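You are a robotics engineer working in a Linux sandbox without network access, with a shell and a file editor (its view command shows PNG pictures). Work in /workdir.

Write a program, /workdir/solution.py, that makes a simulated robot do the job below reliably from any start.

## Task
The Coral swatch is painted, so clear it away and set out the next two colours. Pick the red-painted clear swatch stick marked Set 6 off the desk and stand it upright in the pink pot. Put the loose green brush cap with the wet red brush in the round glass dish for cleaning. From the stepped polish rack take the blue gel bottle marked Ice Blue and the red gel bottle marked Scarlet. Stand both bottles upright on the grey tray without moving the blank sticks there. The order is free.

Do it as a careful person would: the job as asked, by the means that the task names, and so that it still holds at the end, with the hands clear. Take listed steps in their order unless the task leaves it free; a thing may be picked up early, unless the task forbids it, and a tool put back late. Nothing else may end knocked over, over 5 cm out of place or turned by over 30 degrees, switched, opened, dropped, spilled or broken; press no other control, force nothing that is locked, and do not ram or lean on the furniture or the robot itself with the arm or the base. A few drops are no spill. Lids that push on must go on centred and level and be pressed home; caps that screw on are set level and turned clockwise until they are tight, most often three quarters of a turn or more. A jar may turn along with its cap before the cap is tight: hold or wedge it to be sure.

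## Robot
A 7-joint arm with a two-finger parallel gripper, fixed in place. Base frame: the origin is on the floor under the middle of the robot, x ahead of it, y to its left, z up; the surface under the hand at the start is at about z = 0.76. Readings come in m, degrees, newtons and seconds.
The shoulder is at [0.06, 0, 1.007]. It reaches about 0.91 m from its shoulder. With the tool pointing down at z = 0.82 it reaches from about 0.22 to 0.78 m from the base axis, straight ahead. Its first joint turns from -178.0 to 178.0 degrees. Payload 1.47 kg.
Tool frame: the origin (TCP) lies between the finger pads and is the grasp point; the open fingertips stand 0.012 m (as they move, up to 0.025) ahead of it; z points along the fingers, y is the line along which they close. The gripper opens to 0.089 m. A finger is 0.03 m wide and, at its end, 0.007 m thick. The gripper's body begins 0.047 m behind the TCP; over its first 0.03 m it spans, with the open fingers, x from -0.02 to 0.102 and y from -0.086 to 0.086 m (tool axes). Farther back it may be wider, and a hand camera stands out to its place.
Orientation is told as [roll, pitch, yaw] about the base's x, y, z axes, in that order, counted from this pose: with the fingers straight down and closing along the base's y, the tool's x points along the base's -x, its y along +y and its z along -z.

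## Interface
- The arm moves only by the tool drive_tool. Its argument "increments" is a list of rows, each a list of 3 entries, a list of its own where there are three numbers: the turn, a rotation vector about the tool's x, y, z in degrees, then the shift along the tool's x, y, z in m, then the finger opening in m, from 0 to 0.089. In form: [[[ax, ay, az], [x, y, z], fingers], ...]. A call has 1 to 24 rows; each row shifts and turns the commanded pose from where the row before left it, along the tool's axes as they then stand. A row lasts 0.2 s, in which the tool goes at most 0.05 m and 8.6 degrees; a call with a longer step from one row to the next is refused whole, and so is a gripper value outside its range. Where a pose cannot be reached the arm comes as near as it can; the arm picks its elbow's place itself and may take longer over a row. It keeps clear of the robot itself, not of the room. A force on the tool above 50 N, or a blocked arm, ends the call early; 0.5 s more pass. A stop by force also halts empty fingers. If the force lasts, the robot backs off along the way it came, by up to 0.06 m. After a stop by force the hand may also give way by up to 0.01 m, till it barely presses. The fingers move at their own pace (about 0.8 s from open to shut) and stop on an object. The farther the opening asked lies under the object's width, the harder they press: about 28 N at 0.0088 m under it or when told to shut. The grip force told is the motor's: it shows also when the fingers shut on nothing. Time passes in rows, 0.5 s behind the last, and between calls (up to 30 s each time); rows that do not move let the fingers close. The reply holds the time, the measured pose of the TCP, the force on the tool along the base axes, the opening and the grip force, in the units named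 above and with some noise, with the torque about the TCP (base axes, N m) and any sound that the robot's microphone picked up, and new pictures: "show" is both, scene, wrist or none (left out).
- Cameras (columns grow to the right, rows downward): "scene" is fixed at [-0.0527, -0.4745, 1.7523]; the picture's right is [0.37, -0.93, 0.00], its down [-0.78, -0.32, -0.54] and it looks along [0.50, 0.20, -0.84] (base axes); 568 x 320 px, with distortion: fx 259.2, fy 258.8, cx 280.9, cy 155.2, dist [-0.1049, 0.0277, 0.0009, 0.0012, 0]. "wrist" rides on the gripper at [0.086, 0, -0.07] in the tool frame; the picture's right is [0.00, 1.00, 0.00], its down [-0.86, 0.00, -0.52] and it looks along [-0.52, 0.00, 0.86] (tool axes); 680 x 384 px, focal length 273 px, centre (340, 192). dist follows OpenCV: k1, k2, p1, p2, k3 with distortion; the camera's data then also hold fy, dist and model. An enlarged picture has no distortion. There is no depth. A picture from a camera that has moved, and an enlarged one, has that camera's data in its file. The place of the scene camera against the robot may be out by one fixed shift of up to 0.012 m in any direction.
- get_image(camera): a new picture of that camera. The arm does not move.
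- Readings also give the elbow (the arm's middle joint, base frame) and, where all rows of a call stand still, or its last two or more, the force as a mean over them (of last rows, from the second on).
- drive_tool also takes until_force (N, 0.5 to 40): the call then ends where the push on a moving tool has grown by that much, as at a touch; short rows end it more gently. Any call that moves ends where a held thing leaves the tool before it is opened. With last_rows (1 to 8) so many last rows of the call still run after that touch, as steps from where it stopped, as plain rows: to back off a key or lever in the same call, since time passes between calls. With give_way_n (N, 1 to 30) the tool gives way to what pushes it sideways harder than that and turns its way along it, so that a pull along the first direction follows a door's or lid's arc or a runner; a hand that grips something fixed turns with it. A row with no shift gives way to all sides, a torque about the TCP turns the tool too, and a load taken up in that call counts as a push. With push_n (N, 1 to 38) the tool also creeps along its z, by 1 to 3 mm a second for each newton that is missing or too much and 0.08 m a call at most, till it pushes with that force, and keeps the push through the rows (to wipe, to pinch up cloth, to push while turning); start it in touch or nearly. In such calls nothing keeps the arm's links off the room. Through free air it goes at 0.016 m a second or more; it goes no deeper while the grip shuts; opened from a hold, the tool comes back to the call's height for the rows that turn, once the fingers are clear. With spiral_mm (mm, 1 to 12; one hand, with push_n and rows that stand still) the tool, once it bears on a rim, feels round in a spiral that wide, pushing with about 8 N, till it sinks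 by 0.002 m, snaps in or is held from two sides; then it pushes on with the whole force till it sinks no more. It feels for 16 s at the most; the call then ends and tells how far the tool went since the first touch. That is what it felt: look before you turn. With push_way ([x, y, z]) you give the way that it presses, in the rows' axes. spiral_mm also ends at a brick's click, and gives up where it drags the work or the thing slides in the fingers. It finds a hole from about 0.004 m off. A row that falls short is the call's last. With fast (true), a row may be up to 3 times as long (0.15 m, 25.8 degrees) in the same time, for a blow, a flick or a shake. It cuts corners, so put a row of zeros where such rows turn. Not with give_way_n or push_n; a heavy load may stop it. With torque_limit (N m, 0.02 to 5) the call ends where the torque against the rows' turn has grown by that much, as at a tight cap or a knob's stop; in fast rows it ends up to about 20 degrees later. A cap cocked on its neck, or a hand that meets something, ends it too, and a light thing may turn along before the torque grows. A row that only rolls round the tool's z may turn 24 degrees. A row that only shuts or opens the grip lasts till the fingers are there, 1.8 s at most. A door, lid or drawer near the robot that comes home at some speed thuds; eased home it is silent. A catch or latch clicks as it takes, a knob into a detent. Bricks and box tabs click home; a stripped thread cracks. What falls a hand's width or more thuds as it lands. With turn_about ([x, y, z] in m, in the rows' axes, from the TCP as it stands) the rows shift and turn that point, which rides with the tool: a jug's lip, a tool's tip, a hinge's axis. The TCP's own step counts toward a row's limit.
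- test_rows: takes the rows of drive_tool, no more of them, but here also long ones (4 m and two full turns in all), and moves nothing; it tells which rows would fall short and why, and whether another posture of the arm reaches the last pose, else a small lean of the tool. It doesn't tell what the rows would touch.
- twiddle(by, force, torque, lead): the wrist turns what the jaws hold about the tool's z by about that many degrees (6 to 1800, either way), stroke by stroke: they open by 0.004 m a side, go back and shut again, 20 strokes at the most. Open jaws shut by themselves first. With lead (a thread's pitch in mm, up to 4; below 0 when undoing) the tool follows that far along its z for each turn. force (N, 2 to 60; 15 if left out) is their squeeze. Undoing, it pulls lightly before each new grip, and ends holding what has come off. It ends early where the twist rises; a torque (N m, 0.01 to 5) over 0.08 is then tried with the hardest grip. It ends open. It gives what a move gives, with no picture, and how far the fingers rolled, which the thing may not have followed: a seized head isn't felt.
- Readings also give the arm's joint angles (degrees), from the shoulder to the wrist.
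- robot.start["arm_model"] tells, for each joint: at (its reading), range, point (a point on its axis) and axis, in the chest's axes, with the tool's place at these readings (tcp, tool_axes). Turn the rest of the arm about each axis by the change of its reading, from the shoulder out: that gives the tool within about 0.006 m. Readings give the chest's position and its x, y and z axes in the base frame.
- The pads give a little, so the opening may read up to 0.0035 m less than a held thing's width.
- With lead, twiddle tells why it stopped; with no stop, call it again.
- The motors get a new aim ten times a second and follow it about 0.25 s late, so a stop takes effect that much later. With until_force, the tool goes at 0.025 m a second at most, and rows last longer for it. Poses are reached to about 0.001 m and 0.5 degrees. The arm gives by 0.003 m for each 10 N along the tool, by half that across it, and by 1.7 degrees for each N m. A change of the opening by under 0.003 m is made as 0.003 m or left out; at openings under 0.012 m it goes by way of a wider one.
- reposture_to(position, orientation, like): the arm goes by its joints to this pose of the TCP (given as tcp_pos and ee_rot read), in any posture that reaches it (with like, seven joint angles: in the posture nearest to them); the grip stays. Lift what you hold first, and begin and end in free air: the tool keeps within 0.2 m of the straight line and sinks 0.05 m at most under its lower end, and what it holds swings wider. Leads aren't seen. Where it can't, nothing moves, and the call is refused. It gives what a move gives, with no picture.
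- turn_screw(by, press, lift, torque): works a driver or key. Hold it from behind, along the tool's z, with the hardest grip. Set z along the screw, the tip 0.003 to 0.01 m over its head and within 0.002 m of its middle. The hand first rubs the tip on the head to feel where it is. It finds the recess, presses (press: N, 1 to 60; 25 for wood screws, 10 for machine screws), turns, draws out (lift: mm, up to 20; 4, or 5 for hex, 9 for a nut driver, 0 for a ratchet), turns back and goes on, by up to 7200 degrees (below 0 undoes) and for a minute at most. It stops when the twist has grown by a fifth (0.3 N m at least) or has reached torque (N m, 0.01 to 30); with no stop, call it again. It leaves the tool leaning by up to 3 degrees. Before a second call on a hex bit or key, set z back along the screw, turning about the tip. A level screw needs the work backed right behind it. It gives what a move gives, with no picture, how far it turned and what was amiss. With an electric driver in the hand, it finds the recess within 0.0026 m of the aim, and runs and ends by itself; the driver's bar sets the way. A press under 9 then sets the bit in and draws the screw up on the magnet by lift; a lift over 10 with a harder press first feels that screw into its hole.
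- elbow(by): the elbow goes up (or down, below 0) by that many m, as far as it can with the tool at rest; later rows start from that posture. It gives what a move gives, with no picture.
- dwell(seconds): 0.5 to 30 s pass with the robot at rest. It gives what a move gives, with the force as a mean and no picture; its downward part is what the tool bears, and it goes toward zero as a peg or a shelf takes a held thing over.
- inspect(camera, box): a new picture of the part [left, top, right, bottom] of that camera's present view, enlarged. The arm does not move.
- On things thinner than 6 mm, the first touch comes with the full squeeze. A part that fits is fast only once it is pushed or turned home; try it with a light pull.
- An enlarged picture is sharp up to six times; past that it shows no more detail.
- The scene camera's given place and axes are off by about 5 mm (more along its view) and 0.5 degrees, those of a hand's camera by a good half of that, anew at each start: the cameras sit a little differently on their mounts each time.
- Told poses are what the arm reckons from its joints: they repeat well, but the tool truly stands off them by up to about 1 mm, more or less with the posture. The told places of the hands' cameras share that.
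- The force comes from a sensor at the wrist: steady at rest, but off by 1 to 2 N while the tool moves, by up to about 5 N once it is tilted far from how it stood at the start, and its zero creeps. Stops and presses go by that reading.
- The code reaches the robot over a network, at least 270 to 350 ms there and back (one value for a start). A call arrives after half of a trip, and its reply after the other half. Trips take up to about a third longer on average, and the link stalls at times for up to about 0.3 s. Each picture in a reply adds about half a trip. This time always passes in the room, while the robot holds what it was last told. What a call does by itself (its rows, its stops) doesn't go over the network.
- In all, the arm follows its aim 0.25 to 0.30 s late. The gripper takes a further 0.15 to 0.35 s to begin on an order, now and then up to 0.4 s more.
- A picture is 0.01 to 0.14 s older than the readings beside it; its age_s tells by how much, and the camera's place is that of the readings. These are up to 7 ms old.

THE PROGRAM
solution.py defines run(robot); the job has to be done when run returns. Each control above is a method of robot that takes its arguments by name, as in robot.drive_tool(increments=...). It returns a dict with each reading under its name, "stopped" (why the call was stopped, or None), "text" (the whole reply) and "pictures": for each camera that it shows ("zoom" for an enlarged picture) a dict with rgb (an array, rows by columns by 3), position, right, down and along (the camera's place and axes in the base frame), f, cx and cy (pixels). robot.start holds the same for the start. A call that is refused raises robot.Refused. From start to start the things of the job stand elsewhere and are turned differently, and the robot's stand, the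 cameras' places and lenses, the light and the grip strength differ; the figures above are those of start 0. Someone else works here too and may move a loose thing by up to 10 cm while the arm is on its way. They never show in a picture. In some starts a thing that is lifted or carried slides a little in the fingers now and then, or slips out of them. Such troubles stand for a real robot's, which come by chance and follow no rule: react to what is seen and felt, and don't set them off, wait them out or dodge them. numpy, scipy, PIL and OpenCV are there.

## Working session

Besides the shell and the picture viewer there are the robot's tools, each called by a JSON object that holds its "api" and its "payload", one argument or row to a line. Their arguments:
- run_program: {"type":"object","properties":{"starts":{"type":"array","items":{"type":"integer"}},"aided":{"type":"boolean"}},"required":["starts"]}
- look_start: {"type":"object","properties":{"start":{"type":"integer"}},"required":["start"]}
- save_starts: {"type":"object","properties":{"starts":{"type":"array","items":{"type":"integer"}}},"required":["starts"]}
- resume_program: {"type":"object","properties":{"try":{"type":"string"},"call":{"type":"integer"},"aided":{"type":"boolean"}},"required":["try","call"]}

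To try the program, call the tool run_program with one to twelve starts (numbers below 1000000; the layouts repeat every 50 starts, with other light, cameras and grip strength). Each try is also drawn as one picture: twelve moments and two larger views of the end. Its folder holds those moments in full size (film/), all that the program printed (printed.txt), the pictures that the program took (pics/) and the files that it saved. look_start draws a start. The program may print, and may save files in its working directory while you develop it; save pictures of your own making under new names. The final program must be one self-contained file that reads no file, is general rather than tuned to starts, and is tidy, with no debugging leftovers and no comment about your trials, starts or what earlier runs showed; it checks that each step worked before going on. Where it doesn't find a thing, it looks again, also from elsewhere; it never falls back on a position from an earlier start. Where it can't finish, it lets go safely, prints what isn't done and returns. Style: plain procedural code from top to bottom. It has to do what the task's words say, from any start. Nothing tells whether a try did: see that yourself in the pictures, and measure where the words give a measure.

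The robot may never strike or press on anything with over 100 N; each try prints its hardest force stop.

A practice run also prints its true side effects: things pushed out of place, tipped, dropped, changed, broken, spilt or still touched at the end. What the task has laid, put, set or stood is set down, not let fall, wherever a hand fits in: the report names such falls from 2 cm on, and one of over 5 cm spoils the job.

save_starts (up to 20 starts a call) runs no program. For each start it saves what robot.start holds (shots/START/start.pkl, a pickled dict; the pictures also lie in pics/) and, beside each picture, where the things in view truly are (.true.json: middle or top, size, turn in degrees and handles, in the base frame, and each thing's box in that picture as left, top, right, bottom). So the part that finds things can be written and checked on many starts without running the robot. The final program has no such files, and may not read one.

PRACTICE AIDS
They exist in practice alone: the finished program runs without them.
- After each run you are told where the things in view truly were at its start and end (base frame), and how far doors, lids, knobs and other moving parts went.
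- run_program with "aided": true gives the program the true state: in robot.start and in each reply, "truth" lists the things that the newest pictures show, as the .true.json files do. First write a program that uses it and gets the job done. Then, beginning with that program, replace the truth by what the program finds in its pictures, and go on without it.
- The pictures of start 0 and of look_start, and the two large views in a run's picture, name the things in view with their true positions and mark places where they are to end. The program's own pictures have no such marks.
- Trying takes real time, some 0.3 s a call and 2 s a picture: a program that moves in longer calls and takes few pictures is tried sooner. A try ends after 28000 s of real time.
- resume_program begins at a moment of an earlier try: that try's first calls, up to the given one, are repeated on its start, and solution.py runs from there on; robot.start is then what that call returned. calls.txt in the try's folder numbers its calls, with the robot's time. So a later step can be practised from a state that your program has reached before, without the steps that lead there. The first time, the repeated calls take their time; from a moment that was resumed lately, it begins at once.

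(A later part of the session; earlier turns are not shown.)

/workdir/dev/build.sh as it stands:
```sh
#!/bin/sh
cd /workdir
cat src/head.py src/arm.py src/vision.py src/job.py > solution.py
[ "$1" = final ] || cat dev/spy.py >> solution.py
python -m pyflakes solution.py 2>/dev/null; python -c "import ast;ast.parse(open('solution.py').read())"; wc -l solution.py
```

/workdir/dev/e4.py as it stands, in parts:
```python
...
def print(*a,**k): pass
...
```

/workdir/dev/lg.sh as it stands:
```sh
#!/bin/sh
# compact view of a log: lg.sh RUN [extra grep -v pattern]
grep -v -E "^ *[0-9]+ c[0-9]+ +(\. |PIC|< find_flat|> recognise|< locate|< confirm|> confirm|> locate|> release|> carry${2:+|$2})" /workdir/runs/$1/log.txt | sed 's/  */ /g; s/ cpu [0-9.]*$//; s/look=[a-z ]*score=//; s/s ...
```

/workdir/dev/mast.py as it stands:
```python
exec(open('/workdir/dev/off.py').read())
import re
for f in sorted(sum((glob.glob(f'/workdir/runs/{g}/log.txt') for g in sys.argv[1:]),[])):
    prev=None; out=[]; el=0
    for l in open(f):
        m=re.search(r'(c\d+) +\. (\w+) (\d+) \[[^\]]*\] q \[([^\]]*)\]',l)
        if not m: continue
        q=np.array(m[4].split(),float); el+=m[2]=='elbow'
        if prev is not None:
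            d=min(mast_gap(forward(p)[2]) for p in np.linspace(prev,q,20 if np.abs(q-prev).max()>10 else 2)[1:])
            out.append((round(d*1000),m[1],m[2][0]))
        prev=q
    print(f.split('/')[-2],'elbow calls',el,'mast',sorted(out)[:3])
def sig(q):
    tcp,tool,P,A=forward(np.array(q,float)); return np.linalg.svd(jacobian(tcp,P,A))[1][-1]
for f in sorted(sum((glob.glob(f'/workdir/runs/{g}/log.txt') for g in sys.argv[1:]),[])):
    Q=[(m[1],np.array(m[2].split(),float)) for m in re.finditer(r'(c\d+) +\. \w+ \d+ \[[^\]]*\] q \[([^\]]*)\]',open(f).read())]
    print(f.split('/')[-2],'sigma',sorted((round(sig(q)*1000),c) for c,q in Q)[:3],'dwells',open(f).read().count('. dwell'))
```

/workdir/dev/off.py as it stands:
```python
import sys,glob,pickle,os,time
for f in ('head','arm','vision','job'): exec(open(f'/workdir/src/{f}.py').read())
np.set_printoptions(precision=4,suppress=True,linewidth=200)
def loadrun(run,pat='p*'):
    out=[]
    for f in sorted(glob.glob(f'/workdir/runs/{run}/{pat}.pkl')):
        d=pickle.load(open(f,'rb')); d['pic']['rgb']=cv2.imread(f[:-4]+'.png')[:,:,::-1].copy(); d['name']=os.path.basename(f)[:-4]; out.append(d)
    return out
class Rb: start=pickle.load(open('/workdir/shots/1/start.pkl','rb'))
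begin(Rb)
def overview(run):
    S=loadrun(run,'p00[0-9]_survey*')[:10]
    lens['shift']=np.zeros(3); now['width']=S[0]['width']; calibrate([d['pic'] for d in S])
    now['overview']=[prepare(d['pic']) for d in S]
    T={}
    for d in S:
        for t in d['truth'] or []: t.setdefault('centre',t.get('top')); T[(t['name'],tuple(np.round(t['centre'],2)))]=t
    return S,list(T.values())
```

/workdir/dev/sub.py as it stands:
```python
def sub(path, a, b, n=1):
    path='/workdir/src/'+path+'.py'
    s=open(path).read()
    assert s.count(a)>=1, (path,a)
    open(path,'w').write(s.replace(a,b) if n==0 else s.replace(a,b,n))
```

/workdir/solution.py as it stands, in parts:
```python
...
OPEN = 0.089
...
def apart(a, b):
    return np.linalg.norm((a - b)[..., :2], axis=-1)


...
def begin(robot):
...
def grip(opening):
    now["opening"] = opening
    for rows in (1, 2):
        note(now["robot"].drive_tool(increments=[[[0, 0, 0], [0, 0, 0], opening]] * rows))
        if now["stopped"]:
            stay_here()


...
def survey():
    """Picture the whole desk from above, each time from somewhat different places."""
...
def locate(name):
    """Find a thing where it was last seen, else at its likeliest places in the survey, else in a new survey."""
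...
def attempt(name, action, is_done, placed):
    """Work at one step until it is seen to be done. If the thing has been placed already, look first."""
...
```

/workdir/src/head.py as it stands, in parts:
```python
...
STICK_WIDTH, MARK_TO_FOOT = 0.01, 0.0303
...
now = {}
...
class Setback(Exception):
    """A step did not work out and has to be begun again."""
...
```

```bash
cd /workdir && python dev/mast.py '042*'; python dev/sm.py '042*' | cut -c1-600; sed -n '/> pinch/,/recover stick/p' runs/042_start65/log.txt | head -75 | grep -v "PIC\|> recog\|find_flat pic pot" | sed 's/  */ /g' | cut -c1-190
```

```text
042_start65 elbow calls 0 mast [(96, 'c223', 'r'), (96, 'c332', 'r'), (97, 'c187', 'r')]
042_start65 sigma [(37, 'c308'), (43, 'c229'), (43, 'c230')] dwells 0
042_start65 po0.67 di0.75 st0.96 ca0.79 tr0.78 bl0.69! re0.71 | pinch_0.066_45@c48 recover_stick@c92 pinch_0.066_52@c132 foot26,1,76 foot25,1,75 lean11(0.91) lean11(0.92)
     inhand ['-12. 0. 21. t72', '-18. -0. 23. t1', '-17. 0. 21. t0'] down ['0.8257', '0.8235']
 76 c48 > pinch 0.066 45
 80 c49 . drive 2 [ 0.3265 -0.3503 0.9797] q [-52. -24. -1. 151. -1. 22. 1.] F [0.3, -0.7, -0.6] w 0.0888 0.1 
 83 c50 . repos 0 [ 0.308 -0.3698 0.9796] q [-61. -20. -6. 146. 59. 38. -95.] F [0.2, -0.5, -0.8] w 0.0888 0.1 
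 84 c51 . drive 1 [ 0.3081 -0.3697 0.9797] q [-61. -20. -6. 146. 59. 38. -95.] F [0.2, -0.5, -0.9] w 0.0888 0.0 
 86 c52 . drive 1 [ 0.3081 -0.3697 0.9797] q [-61. -20. -6. 146. 59. 38. -95.] F [0.3, -0.5, -0.9] w 0.0244 0.1 
 87 c53 . drive 2 [ 0.3081 -0.3698 0.9797] q [-61. -20. -6. 146. 59. 38. -95.] F [0.2, -0.4, -1.0] w 0.0244 0.0 
 89 c54 . drive 5 [ 0.3069 -0.3704 0.8183] q [ -56. 5. -10. 146. 96. 34. -137.] F [0.7, -0.6, -0.8] w 0.0244 0.1 
 89 c54 > confirm stick 0.008
 89 c55 < find_flat pic stick [ 0.3488 -0.3809 0.761 ] 0.12 = {look=stick score=0.9058 place=[ 0.3488 -0.3803 0.761 ] heading=345} cpu 0.6
 89 c56 < find_flat pic stick [ 0.3488 -0.3803 0.761 ] 0.008 = {look=stick score=0.9608 place=[ 0.3488 -0.3803 0.761 ] heading=345} cpu 0.1
 89 c56 < recognise = {look=stick score=0.9608 place=[ 0.3488 -0.3803 0.761 ] heading=345} TRUE [0.328, -0.374, 0.762] yaw 165.0 tilt 0 cpu 0.8
 89 c56 < confirm = {look=stick score=0.9608 place=[ 0.3488 -0.3803 0.761 ] heading=345} cpu 0.8
 93 c57 . drive 7 [ 0.3074 -0.3699 0.7951] q [ -56. 10. -10. 145. 101. 35. -143.] F [0.8, -0.6, -0.6] w 0.0244 0.1 
 95 c58 . drive 7 [ 0.3072 -0.3698 0.7886] q [ -56. 11. -10. 144. 102. 36. -144.] F [0.7, -0.8, -0.4] w 0.0244 0.1 stopped in row 6: the force on the tool changed by as much a 
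 96 c59 . drive 1 [ 0.3073 -0.3697 0.7885] q [ -56. 11. -10. 144. 102. 36. -144.] F [0.8, -0.4, 1.8] w 0.0244 0.5 
 98 c60 . drive 1 [ 0.3076 -0.3695 0.7884] q [ -56. 11. -10. 144. 102. 36. -144.] F [0.3, 1.6, 4.4] w 0.0092 1.3 
 99 c61 . drive 2 [ 0.3076 -0.3695 0.7884] q [ -56. 11. -10. 144. 102. 36. -144.] F [0.5, 1.5, 4.6] w 0.0092 1.1 
 100 c62 . drive 1 [ 0.3074 -0.3693 0.7891] q [ -56. 11. -10. 144. 102. 36. -144.] F [0.4, -0.8, -0.7] w 0.0088 0.0 
 102 c63 . drive 1 [ 0.3076 -0.3695 0.7884] q [ -56. 11. -10. 144. 102. 36. -144.] F [0.2, 0.2, 2.1] w 0.0092 0.3 
 103 c64 . drive 1 [ 0.3076 -0.3695 0.7884] q [ -56. 11. -10. 144. 102. 36. -144.] F [0.2, 0.1, 2.0] w 0.0092 0.2 
 104 c65 . drive 2 [ 0.3076 -0.3695 0.7884] q [ -56. 11. -10. 144. 102. 36. -144.] F [0.2, 0.1, 1.9] w 0.0092 0.7 
 105 c66 . drive 1 [ 0.3074 -0.3695 0.7892] q [ -56. 11. -10. 144. 102. 36. -144.] F [0.8, -0.8, -0.6] w 0.0088 0.0 
 106 c67 . drive 1 [ 0.3076 -0.3693 0.7884] q [ -56. 11. -10. 144. 102. 36. -144.] F [0.1, -0.1, 2.4] w 0.0092 0.7 
 107 c68 . drive 1 [ 0.3076 -0.3693 0.7884] q [ -56. 11. -10. 144. 102. 36. -144.] F [0.2, -0.2, 2.3] w 0.0092 0.5 
 108 c69 . drive 2 [ 0.3076 -0.3693 0.7884] q [ -56. 11. -10. 144. 102. 36. -144.] F [0.2, 0.0, 2.4] w 0.0092 0.9 
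 110 c70 . drive 1 [ 0.3076 -0.3694 0.7893] q [ -56. 11. -10. 144. 102. 36. -144.] F [0.6, -1.1, -0.5] w 0.0088 0.1 
 111 c71 . drive 1 [ 0.3075 -0.3695 0.7883] q [ -56. 11. -10. 144. 102. 36. -144.] F [0.1, -0.2, 2.1] w 0.0092 0.4 
 112 c72 . drive 1 [ 0.3075 -0.3695 0.7883] q [ -56. 11. -10. 144. 102. 36. -144.] F [0.1, -0.2, 2.0] w 0.0092 0.4 
 113 c73 . drive 2 [ 0.3075 -0.3695 0.7883] q [ -56. 11. -10. 144. 102. 36. -144.] F [0.1, -0.2, 2.0] w 0.0092 0.3 
 114 c74 . drive 1 [ 0.3075 -0.3693 0.7893] q [ -55. 11. -10. 144. 102. 36. -144.] F [0.6, -1.0, -0.6] w 0.0088 0.0 
 116 c75 . drive 1 [ 0.3071 -0.3695 0.7883] q [ -56. 11. -10. 144. 102. 36. -144.] F [0.2, -0.2, 1.9] w 0.0092 0.0 
 117 c76 . drive 1 [ 0.3071 -0.3695 0.7883] q [ -56. 11. -10. 144. 102. 36. -144.] F [0.2, -0.2, 2.0] w 0.0092 0.4 
 118 c77 . drive 2 [ 0.3071 -0.3695 0.7883] q [ -56. 11. -10. 144. 102. 36. -144.] F [0.2, -0.3, 2.0] w 0.0092 0.4 
 119 c78 . drive 1 [ 0.3075 -0.3692 0.789 ] q [ -55. 11. -10. 144. 102. 36. -144.] F [0.7, -0.9, -0.8] w 0.0088 0.1 
 120 c79 . drive 1 [ 0.3071 -0.3694 0.7883] q [ -55. 11. -10. 144. 102. 36. -144.] F [0.2, 0.0, 1.9] w 0.0092 0.3 
 121 c80 . drive 1 [ 0.3071 -0.3694 0.7883] q [ -55. 11. -10. 144. 102. 36. -144.] F [0.1, -0.2, 2.1] w 0.0092 0.6 
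 123 c81 . drive 2 [ 0.3071 -0.3694 0.7883] q [ -55. 11. -10. 144. 102. 36. -144.] F [0.0, 0.0, 2.0] w 0.0092 0.1 
 124 c82 . drive 1 [ 0.3072 -0.3695 0.7891] q [ -55. 11. -10. 144. 102. 36. -144.] F [0.6, -0.7, -0.7] w 0.0088 0.1 
 125 c83 . drive 1 [ 0.3069 -0.3694 0.7882] q [ -55. 11. -10. 144. 102. 36. -144.] F [-0.1, 0.4, 1.8] w 0.0092 0.1 
 126 c84 . drive 1 [ 0.3068 -0.3695 0.7882] q [ -55. 11. -10. 144. 102. 36. -144.] F [0.0, 0.6, 1.9] w 0.0092 0.2 
 127 c85 . drive 2 [ 0.3069 -0.3695 0.7882] q [ -55. 11. -10. 144. 102. 36. -144.] F [0.1, 0.3, 2.1] w 0.0092 0.3 
 128 c86 . drive 1 [ 0.3071 -0.3692 0.7894] q [ -55. 11. -10. 144. 102. 36. -144.] F [0.6, -0.4, -0.7] w 0.0088 0.0 
 130 c87 . drive 1 [ 0.3072 -0.3696 0.7884] q [ -55. 11. -10. 144. 102. 36. -144.] F [0.2, 0.1, 2.4] w 0.0092 0.1 
 131 c88 . drive 1 [ 0.3072 -0.3696 0.7884] q [ -55. 11. -10. 144. 102. 36. -144.] F [0.3, 0.1, 2.3] w 0.0092 0.0 
 132 c89 . drive 2 [ 0.3072 -0.3696 0.7884] q [ -55. 11. -10. 144. 102. 36. -144.] F [0.1, 0.1, 2.2] w 0.0092 0.4 
 133 c90 . drive 1 [ 0.3072 -0.3694 0.7894] q [ -55. 11. -10. 144. 102. 36. -144.] F [0.6, -0.9, -0.6] w 0.0088 0.1 
 133 c90 < pinch = [ 0.3072 -0.3698 0.7886] cpu 1.0
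 136 c91 . drive 9 [ 0.3078 -0.3693 0.8237] q [ -55. 4. -11. 146. 95. 34. -136.] F [0.2, -0.6, -0.8] w 0.0088 0.0 
 136 c92 INHAND swatch stick [ 12. 37. 100.] tilt 0 w 0.0088
 136 c92 > foot_in_hand pic
 136 c92 < find_flat pic stick [ 0.3488 -0.3803 0.761 ] 0.012 = {look=stick score=0.008589 place=[ 0.3383 -0.372 0.761 ] heading=320} cpu 0.2
 136 c92 < find_flat pic stick [ 0.3488 -0.3803 0.761 ] 0.012 = {look=stick score=0.01255 place=[ 0.3429 -0.3696 0.761 ] heading=324.6} cpu 0.1
 136 c92 ! foot_in_hand the stick is not in the fingers as it was taken
 136 c92 > recover stick
 193 c132 > pinch 0.066 52
 197 c133 . drive 2 [ 0.3261 -0.3507 0.9801] q [-52. -24. -1. 151. -2. 22. 1.] F [0.3, -0.9, -0.6] w 0.0888 0.1 
 200 c134 . repos 0 [ 0.3523 -0.42 0.9808] q [ -59. -8. -5. 137. 76. 35. -106.] F [0.6, -0.9, -0.8] w 0.0888 0.1 
 201 c135 . drive 1 [ 0.3522 -0.4197 0.9807] q [ -59. -8. -5. 137. 76. 35. -106.] F [0.4, -0.6, -0.8] w 0.0888 0.1 
 203 c136 . drive 1 [ 0.3523 -0.4198 0.9807] q [ -59. -8. -5. 137. 76. 35. -106.] F [0.3, -0.7, -0.8] w 0.0235 0.0 
 204 c137 . drive 2 [ 0.3523 -0.4198 0.9807] q [ -59. -8. -5. 137. 76. 35. -106.] F [0.4, -0.8, -1.0] w 0.0235 0.1 
 206 c138 . drive 5 [ 0.3516 -0.4201 0.8175] q [ -61. 15. -3. 136. 107. 37. -143.] F [0.4, -0.8, -0.7] w 0.0235 0.0 
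 206 c138 > confirm stick 0.008
 206 c139 < find_flat pic stick [ 0.3958 -0.4343 0.761 ] 0.12 = {look=stick score=0.9004 place=[ 0.3954 -0.4339 0.761 ] heading=341.1} cpu 0.6
 206 c140 < find_flat pic stick [ 0.3954 -0.4339 0.761 ] 0.008 = {look=stick score=0.9581 place=[ 0.3956 -0.434 0.761 ] heading=341.5} cpu 0.1
 206 c140 < recognise = {look=stick score=0.9581 place=[ 0.3956 -0.434 0.761 ] heading=341.5} TRUE [0.375, -0.426, 0.762] yaw 161.0 tilt 0 cpu 0.8
 206 c140 < confirm = {look=stick score=0.9581 place=[ 0.3956 -0.434 0.761 ] heading=341.5} cpu 0.8
 210 c141 . drive 7 [ 0.3519 -0.4197 0.7938] q [ -61. 19. -4. 134. 111. 38. -147.] F [0.6, -0.7, -0.8] w 0.0235 0.1 
 212 c142 . drive 8 [ 0.352 -0.4197 0.7873] q [ -61. 20. -4. 134. 111. 39. -148.] F [0.2, -1.0, -0.4] w 0.0239 0.1 stopped in row 5: the force on the tool changed by as much a 
```

```bash
cd /workdir && python - <<'E'
import sys; sys.path.insert(0,'dev')
from sub import sub
sub('job','''        if 0.5 < now["squeeze"] < 4.5:
            break
''','''        if 0.5 < now["squeeze"] < 4.5:
            break
        if now["squeeze"] < 0.5 and now["width"] < STICK_WIDTH - 0.001:
            raise Setback("the fingers shut on nothing")
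''')
E
cat dev/x5.py; for r in 031_start115 031_start116 031_start113 031_start114; do echo $r; grep -h "INJECT\|> recover\|< attempt" runs/$r/log.txt | awk '{printf "%s %s %s %s | ",$2,$3,$4,$5}'; echo; done
```

```text
def _run(robot):
    begin(robot)
    survey()
    rng=np.random.default_rng(int(robot.start['pictures']['wrist']['rgb'].sum()))
    for name in BOTTLES:
        DROPS.append((name,rng.uniform(0.03,0.15) if rng.uniform()<RACK else rng.uniform(0.15,0.95)))
        print(name,DROPS,attempt(name,lambda: put_bottle_on_tray(name),lambda: bottle_is_done(name)))
RACK=1.0
031_start115
c54 INJECT ('blue', 0.03371579586389885) | c54 > recover blue | c143 < attempt = | c169 INJECT ('red', 0.08878161896319631) | c169 > recover red | c200 > recover red | c223 > recover red | c245 > recover red | c273 > recover red | c302 > recover red | c306 < attempt = | 
031_start116
c54 INJECT ('blue', 0.05492261117012087) | c54 > recover blue | c85 > recover blue | c114 > recover blue | c143 > recover blue | c172 > recover blue | c201 > recover blue | c205 < attempt = | c229 INJECT ('red', 0.06359045751223377) | c229 > recover red | c251 > recover red | c270 > recover red | c289 > recover red | c308 > recover red | c336 > recover red | c340 < attempt = | 
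031_start113
c67 INJECT ('blue', 0.0726494432065368) | c67 > recover blue | c102 > recover blue | c137 > recover blue | c227 < attempt = | c253 INJECT ('red', 0.14509175671578095) | c253 > recover red | c270 > recover red | c284 > recover red | c298 > recover red | c312 > recover red | c326 > recover red | c329 < attempt = | 
031_start114
c55 INJECT ('blue', 0.12692726048261144) | c55 > recover blue | c72 > recover blue | c86 > recover blue | c100 > recover blue | c114 > recover blue | c128 > recover blue | c131 < attempt = | c156 INJECT ('red', 0.14312071247336708) | c156 > recover red | c248 < attempt = | 
```

```bash
cd /workdir && python - <<'E'
import sys; sys.path.insert(0,'dev')
from sub import sub
sub('job','''    fallen = locate(name)["look"] != name
    on_rack = name not in now["handled"]
''','''    bottle = locate(name)
    fallen = bottle["look"] != name
    on_rack = not fallen and apart(bottle["place"], now["homes"].setdefault(name, bottle["place"].copy())) < 0.04
''')
sub('arm','handled=set(), blocked=[])','handled=set(), homes={}, blocked=[])')
E
cat > dev/x8.py <<'E'
def _run(robot):
    begin(robot); grip(OPEN); survey()
    name=WHICH; now['handled'].add(name); now['homes'][name]=np.array([.84,.179,.83] if name=='blue' else [.908,.138,.86])
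    print(attempt(name,partial(put_bottle_on_tray,name),partial(bottle_is_done,name),False))
E
cat > dev/bed.sh <<'E'
#!/bin/sh
cd /workdir; dev/build.sh >/dev/null; cat dev/x8.py >> solution.py; echo "WHICH='$1'" >> solution.py
E
chmod +x dev/bed.sh; dev/bed.sh blue
```

```text
(no output)
```

{"api": "resume_program", "payload": {
  "try": "031_start116",
  "call": 58,
  "aided": true
}}

```text
start 116: the program ran to its end; ended at 529 s after 269 calls; force stops 0; side effects: none; picture: runs/043_start116/film.png
truly, at the start (base frame, m): swatch stick middle [0.32, -0.296, 0.762], turned -107.0 degrees; brush pot middle [0.299, 0.122, 0.798], turned 35.0 degrees; gel polish bottle middle [0.84, 0.179, 0.785], turned -121.0 degrees; swatch tray top [0.58, -0.595, 0.763], turned -90.0 degrees; brush cap middle [0.566, -0.336, 0.768], turned 16.0 degrees; glass dish middle [0.323, -0.575, 0.775], turned -7.0 degrees; marker cap middle [0.517, -0.112, 0.766], turned 17.0 degrees; marker pen middle [0.501, -0.061, 0.766], turned 17.0 degrees; gel polish bottle middle [0.507, -0.473, 0.78], turned -127.0 degrees; brush cap middle [0.646, -0.421, 0.794], turned -89.0 degrees; gel polish box lid middle [0.614, -0.058, 0.779], turned to -0.0 degrees (shut 0.0, open 150.0); brush cap middle [0.673, -0.419, 0.794], turned 3.0 degrees; base coat bottle middle [0.646, -0.421, 0.78], turned -89.0 degrees; business card middle [0.667, -0.346, 0.76], turned -120.0 degrees; gel polish box middle [0.616, -0.057, 0.769], turned -72.0 degrees; low heat key middle [0.757, -0.221, 0.851], slid to -0.0 (shut 0.0, open 0.002)
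truly, at the end (base frame, m): brush pot middle [0.299, 0.122, 0.798], turned 35.0 degrees; gel polish bottle middle [0.531, -0.636, 0.783], turned 37.0 degrees; swatch tray top [0.58, -0.595, 0.763], turned -90.0 degrees; glass dish middle [0.323, -0.575, 0.775], turned -7.0 degrees; brush cap middle [0.531, -0.636, 0.797], turned 37.0 degrees; swatch stick middle [0.555, -0.597, 0.765], turned 86.0 degrees; swatch stick middle [0.582, -0.595, 0.765], turned 91.0 degrees; swatch tray middle [0.58, -0.595, 0.764], turned -90.0 degrees; swatch stick middle [0.609, -0.597, 0.765], turned 88.0 degrees; swatch stick middle [0.636, -0.595, 0.765], turned 93.0 degrees; gel polish bottle middle [0.507, -0.473, 0.78], turned -127.0 degrees; brush cap middle [0.646, -0.421, 0.794], turned -89.0 degrees; brush cap middle [0.673, -0.419, 0.794], turned 3.0 degrees; base coat bottle middle [0.646, -0.421, 0.78], turned -89.0 degrees; top coat bottle middle [0.673, -0.419, 0.78], turned 3.0 degrees; cleanser pump middle [0.799, -0.58, 0.888], slid to -0.0 (shut 0.0, open 0.012)
truly, parts that move: gel polish box lid turns from 0 (shut) to 150 (open) degrees: -0 at the start, -0 to -0 on the way, -0 at the end; low heat key slides from 0 (shut) to 2 (open) mm: -0 at the start, -0 to -0 on the way, -0 at the end; nail tip case lid turns from 0 (shut) to 115 (open) degrees: -0 at the start, -0 to -0 on the way, -0 at the end; ten second key slides from 0 (shut) to 2 (open) mm: -0 at the start, -0 to -0 on the way, -0 at the end; thirty second key slides from 0 (shut) to 2 (open) mm: -0 at the start, -0 to -0 on the way, -0 at the end; sixty second key slides from 0 (shut) to 2 (open) mm: -0 at the start, -0 to -0 on the way, -0 at the end; cleanser pump slides from 0 (shut) to 12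 (open) mm: -0 at the start, -0 to -0 on the way, -0 at the end
Setback with the Ice Blue bottle: the fingers did not get down beside it.
Setback with the Ice Blue bottle: the arm fell short.
True
t 526.4 pics 78 cpu 32
```

{"api": "resume_program", "payload": {
  "try": "026_start52",
  "call": 166,
  "aided": true
}}

```text
start 52: the program ran to its end; ended at 477 s after 119 calls; force stops 0; side effects: none; picture: runs/044_start52/film.png
truly, at the start (base frame, m): swatch stick middle [0.361, -0.22, 0.762], turned -22.0 degrees; brush pot middle [0.35, -0.04, 0.798], turned 111.0 degrees; swatch tray top [0.58, -0.595, 0.763], turned -90.0 degrees; gel polish bottle middle [0.908, 0.138, 0.817], turned -106.0 degrees; brush cap middle [0.566, -0.336, 0.768], turned 16.0 degrees; glass dish middle [0.403, -0.383, 0.775], turned 176.0 degrees; gel polish bottle middle [0.515, -0.191, 0.78], turned -37.0 degrees; marker cap middle [0.517, -0.112, 0.766], turned 17.0 degrees; marker pen middle [0.501, -0.061, 0.766], turned 17.0 degrees; gel polish box lid middle [0.614, -0.058, 0.779], turned to -0.0 degrees (shut 0.0, open 150.0); gel polish box middle [0.616, -0.057, 0.769], turned -72.0 degrees; ten second key middle [0.751, -0.161, 0.851], slid to -0.0 (shut 0.0, open 0.002)
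truly, at the end (base frame, m): gel polish bottle middle [0.528, -0.637, 0.783], turned 75.0 degrees; swatch tray top [0.58, -0.595, 0.763], turned -90.0 degrees; brush cap middle [0.406, -0.387, 0.782], turned 43.0 degrees; glass dish middle [0.404, -0.385, 0.775], turned 177.0 degrees; brush cap middle [0.528, -0.637, 0.797], turned 75.0 degrees; swatch stick middle [0.555, -0.597, 0.765], turned 86.0 degrees; swatch stick middle [0.582, -0.595, 0.765], turned 91.0 degrees; swatch tray middle [0.58, -0.595, 0.764], turned -90.0 degrees; swatch stick middle [0.609, -0.597, 0.765], turned 88.0 degrees; swatch stick middle [0.636, -0.595, 0.765], turned 93.0 degrees; brush cap middle [0.646, -0.421, 0.794], turned -89.0 degrees; brush cap middle [0.673, -0.419, 0.794], turned 3.0 degrees; base coat bottle middle [0.646, -0.421, 0.78], turned -89.0 degrees; top coat bottle middle [0.673, -0.419, 0.78], turned 3.0 degrees; cleanser pump middle [0.799, -0.58, 0.888], slid to -0.0 (shut 0.0, open 0.012); lint-free wipe middle [0.535, -0.752, 0.761], its own corners [[0.497, -0.726, 0.761], [0.511, -0.785, 0.761], [0.572, -0.778, 0.761], [0.558, -0.72, 0.761]], 100% lying open
truly, parts that move: gel polish box lid turns from 0 (shut) to 150 (open) degrees: -0 at the start, -0 to -0 on the way, -0 at the end; ten second key slides from 0 (shut) to 2 (open) mm: -0 at the start, -0 to -0 on the way, -0 at the end; thirty second key slides from 0 (shut) to 2 (open) mm: -0 at the start, -0 to -0 on the way, -0 at the end; low heat key slides from 0 (shut) to 2 (open) mm: -0 at the start, -0 to -0 on the way, -0 at the end; nail tip case lid turns from 0 (shut) to 115 (open) degrees: -0 at the start, -0 to -0 on the way, -0 at the end; sixty second key slides from 0 (shut) to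 2 (open) mm: -0 at the start, -0 to -0 on the way, -0 at the end; cleanser pump slides from 0 (shut) to 12 (open) mm: -0 at the start, -0 to -0 on the way, -0 at the end
True
t 474.7 pics 34 cpu 15
```

```bash
cd /workdir && dev/lg.sh 043_start116 "< recog|choose_spot|fit_disc" | cut -c1-150| head -40; grep -B5 "fell short" runs/043_start116/log.txt | grep -v PIC | head -8 | sed 's/  */ /g' | cut -c1-150; python dev/mast.py '04[34]*'; dev/bed.sh red
```

```text
 87 c2 > survey
 132 c33 > attempt blue fn fn False
 132 c33 > choose_spot True
 141 c38 < choose_spot = [ 0.5297 -0.6363 0.764 ]
 152 c46 > take_fallen blue
 152 c46 > triangulate blue
 160 c52 < triangulate = {0.7928 [0.8457 0.1943 0.776 ] h107.6}
 160 c52 > lay_in_the_open blue arr
 160 c52 > take_lying blue (0.017,-90,35)
 177 c58 ! take_lying the fingers did not get down beside it
 177 c58 ! lay_in_the_open the fingers did not get down beside it
 177 c58 ! take_fallen the fingers did not get down beside it
 177 c58 > recover blue
 184 c62 > choose_spot True
 190 c67 < choose_spot = [ 0.5291 -0.6363 0.764 ]
 197 c75 > take_fallen blue
 197 c75 > triangulate blue
 204 c81 < triangulate = {0.7894 [0.846 0.1942 0.776 ] h107.6}
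 204 c81 > lay_in_the_open blue arr
 204 c81 > take_lying blue (0.017,-90,50)
 242 c95 > set_down 0.035 1.5
 247 c97 < set_down = True
 260 c110 > triangulate blue
 267 c116 < triangulate = {0.7697 [0.4566 0.3058 0.77 ] h130}
 267 c116 > take_lying blue (0.044,0,-30)
 284 c125 < take_fallen = (60,[ 0.0154 -0. 0.0163])
 302 c133 INHAND brush cap [-8. 0. 30.] tilt 1 w 0.0152
 302 c134 < fit_disc pic blue [ 0.5367 -0.6386 0.863 ] = (0.9785,[ 0.5353 -0.6366 0.8691])
 305 c135 > recover blue
 350 c148 > set_down 0.0594 1.5
 356 c150 < set_down = True
 363 c154 > choose_spot True
 372 c161 < choose_spot = [ 0.5316 -0.6363 0.764 ]
 410 c192 > survey
 460 c227 < fit_disc pic blue [0.4594 0.3126 0.845 ] = (0.4826,[0.459 0.3122 0.8392])
 460 c229 > take_fallen blue
 460 c229 > triangulate blue
 467 c235 < triangulate = {0.7701 [0.4602 0.3068 0.769 ] h129.6}
 467 c235 > take_lying blue (0.044,0,-30)
 484 c244 < take_fallen = (60,[ 0.0154 -0. 0.0163])
043_start116 elbow calls 5 mast [(103, 'c196', 'r'), (106, 'c197', 'd'), (108, 'c199', 'r')]
044_start52 elbow calls 1 mast [(111, 'c6', 'r'), (122, 'c3', 'r'), (122, 'c4', 'd')]
043_start116 sigma [(28, 'c101'), (39, 'c260'), (43, 'c163')] dwells 0
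044_start52 sigma [(11, 'c65'), (18, 'c70'), (21, 'c63')] dwells 0
```

{"api": "resume_program", "payload": {
  "try": "031_start116",
  "call": 233,
  "aided": true
}}

```text
start 116: the program ran to its end; ended at 469 s after 81 calls; force stops 0; side effects: shade blue tipped; shade blue was dropped, not set down; gel polish bottle was let fall 5 cm into its place; picture: runs/045_start116/film.png
truly, at the start (base frame, m): swatch stick middle [0.32, -0.296, 0.762], turned -107.0 degrees; brush pot middle [0.299, 0.122, 0.798], turned 35.0 degrees; gel polish bottle middle [0.84, 0.179, 0.785], turned -121.0 degrees; swatch tray top [0.58, -0.595, 0.763], turned -90.0 degrees; brush cap middle [0.566, -0.336, 0.768], turned 16.0 degrees; glass dish middle [0.323, -0.575, 0.775], turned -7.0 degrees; marker cap middle [0.517, -0.112, 0.766], turned 17.0 degrees; marker pen middle [0.501, -0.061, 0.766], turned 17.0 degrees; gel polish bottle middle [0.507, -0.473, 0.78], turned -127.0 degrees; brush cap middle [0.646, -0.421, 0.794], turned -89.0 degrees; gel polish box lid middle [0.614, -0.058, 0.779], turned to -0.0 degrees (shut 0.0, open 150.0); brush cap middle [0.673, -0.419, 0.794], turned 3.0 degrees; base coat bottle middle [0.646, -0.421, 0.78], turned -89.0 degrees; business card middle [0.667, -0.346, 0.76], turned -120.0 degrees; gel polish box middle [0.616, -0.057, 0.769], turned -72.0 degrees; low heat key middle [0.757, -0.221, 0.851], slid to -0.0 (shut 0.0, open 0.002)
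truly, at the end (base frame, m): brush pot middle [0.299, 0.122, 0.798], turned 35.0 degrees; gel polish bottle middle [0.843, 0.2, 0.773], turned -159.0 degrees; swatch tray top [0.58, -0.595, 0.763], turned -90.0 degrees; gel polish bottle middle [0.527, -0.554, 0.783], turned -168.0 degrees; glass dish middle [0.323, -0.575, 0.775], turned -7.0 degrees; brush cap middle [0.527, -0.554, 0.797], turned -168.0 degrees; swatch stick middle [0.555, -0.597, 0.765], turned 86.0 degrees; swatch stick middle [0.582, -0.595, 0.765], turned 91.0 degrees; swatch tray middle [0.58, -0.595, 0.764], turned -90.0 degrees; swatch stick middle [0.609, -0.597, 0.765], turned 88.0 degrees; swatch stick middle [0.636, -0.595, 0.765], turned 93.0 degrees; gel polish bottle middle [0.507, -0.473, 0.78], turned -127.0 degrees; brush cap middle [0.646, -0.421, 0.794], turned -89.0 degrees; brush cap middle [0.673, -0.419, 0.794], turned 3.0 degrees; base coat bottle middle [0.646, -0.421, 0.78], turned -89.0 degrees; top coat bottle middle [0.673, -0.419, 0.78], turned 3.0 degrees
truly, parts that move: gel polish box lid turns from 0 (shut) to 150 (open) degrees: -0 at the start, -0 to -0 on the way, -0 at the end; low heat key slides from 0 (shut) to 2 (open) mm: -0 at the start, -0 to -0 on the way, -0 at the end; cleanser pump slides from 0 (shut) to 12 (open) mm: -0 at the start, -0 to -0 on the way, -0 at the end; nail tip case lid turns from 0 (shut) to 115 (open) degrees: -0 at the start, -0 to -0 on the way, -0 at the end; ten second key slides from 0 (shut) to 2 (open) mm: -0 at the start, -0 to -0 on the way, -0 at the end; thirty second key slides from 0 (shut) to 2 (open) mm: -0 at the start, -0 to -0 on the way, -0 at the end; sixty second key slides from 0 (shut) to 2 (open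) mm: -0 at the start, -0 to -0 on the way, -0 at the end
True
t 466.6 pics 24 cpu 8
```

{"api": "resume_program", "payload": {
  "try": "031_start115",
  "call": 173,
  "aided": true
}}

```text
start 115: the program ran to its end; ended at 593 s after 223 calls; force stops 0; side effects: none; picture: runs/046_start115/film.png
truly, at the start (base frame, m): swatch stick middle [0.328, -0.374, 0.762], turned 165.0 degrees; brush pot middle [0.425, 0.072, 0.798], turned -124.0 degrees; swatch tray top [0.58, -0.595, 0.763], turned -90.0 degrees; gel polish bottle middle [0.908, 0.138, 0.817], turned -106.0 degrees; brush cap middle [0.566, -0.336, 0.768], turned 16.0 degrees; glass dish middle [0.249, -0.272, 0.775], turned -96.0 degrees; marker cap middle [0.517, -0.112, 0.766], turned 17.0 degrees; marker pen middle [0.501, -0.061, 0.766], turned 17.0 degrees; gel polish box lid middle [0.614, -0.058, 0.779], turned to -0.0 degrees (shut 0.0, open 150.0); gel polish box middle [0.616, -0.057, 0.769], turned -72.0 degrees; gel polish bottle middle [0.587, -0.264, 0.78], turned 54.0 degrees; ten second key middle [0.751, -0.162, 0.851], slid to -0.0 (shut 0.0, open 0.002); mixing cup middle [0.679, -0.039, 0.768], turned -90.0 degrees; thirty second key middle [0.766, -0.18, 0.855], slid to -0.0 (shut 0.0, open 0.002); low heat key middle [0.757, -0.222, 0.851], slid to -0.0 (shut 0.0, open 0.002); nail buffer middle [0.708, -0.052, 0.779], turned -87.0 degrees
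truly, at the end (base frame, m): swatch stick middle [0.328, -0.374, 0.762], turned 165.0 degrees; brush pot middle [0.425, 0.072, 0.798], turned -124.0 degrees; gel polish bottle middle [0.529, -0.637, 0.783], turned 38.0 degrees; swatch tray top [0.58, -0.595, 0.763], turned -90.0 degrees; gel polish bottle middle [0.527, -0.553, 0.783], turned -50.0 degrees; brush cap middle [0.566, -0.336, 0.768], turned 16.0 degrees; glass dish middle [0.249, -0.272, 0.775], turned -96.0 degrees; brush cap middle [0.527, -0.553, 0.797], turned -50.0 degrees; brush cap middle [0.529, -0.637, 0.797], turned 38.0 degrees; swatch stick middle [0.555, -0.597, 0.765], turned 86.0 degrees; swatch stick middle [0.582, -0.595, 0.765], turned 91.0 degrees; swatch tray middle [0.58, -0.595, 0.764], turned -90.0 degrees; swatch stick middle [0.609, -0.597, 0.765], turned 88.0 degrees; swatch stick middle [0.636, -0.595, 0.765], turned 93.0 degrees; brush cap middle [0.646, -0.421, 0.794], turned -89.0 degrees; brush cap middle [0.673, -0.42, 0.794], turned 3.0 degrees
truly, parts that move: gel polish box lid turns from 0 (shut) to 150 (open) degrees: -0 at the start, -0 to -0 on the way, -0 at the end; ten second key slides from 0 (shut) to 2 (open) mm: -0 at the start, -0 to -0 on the way, -0 at the end; thirty second key slides from 0 (shut) to 2 (open) mm: -0 at the start, -0 to -0 on the way, -0 at the end; low heat key slides from 0 (shut) to 2 (open) mm: -0 at the start, -0 to -0 on the way, -0 at the end; nail tip case lid turns from 0 (shut) to 115 (open) degrees: -0 at the start, -0 to -0 on the way, -0 at the end; sixty second key slides from 0 (shut) to 2 (open) mm: -0 at the start, -0 to -0 on the way, -0 at the end; cleanser pump slides from 0 (shut) to 12 (open) mm: -0 at the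 start, -0 to -0 on the way, -0 at the end
Setback with the Scarlet bottle: the arm fell short.
True
t 590.1 pics 68 cpu 24
```

```bash
cd /workdir; wc -l src/*.py; cat dev/build.sh
```

```text
  253 src/arm.py
  100 src/head.py
  610 src/job.py
  291 src/vision.py
 1254 total
#!/bin/sh
cd /workdir
cat src/head.py src/arm.py src/vision.py src/job.py > solution.py
[ "$1" = final ] || cat dev/spy.py >> solution.py
python -m pyflakes solution.py 2>/dev/null; python -c "import ast;ast.parse(open('solution.py').read())"; wc -l solution.py
```

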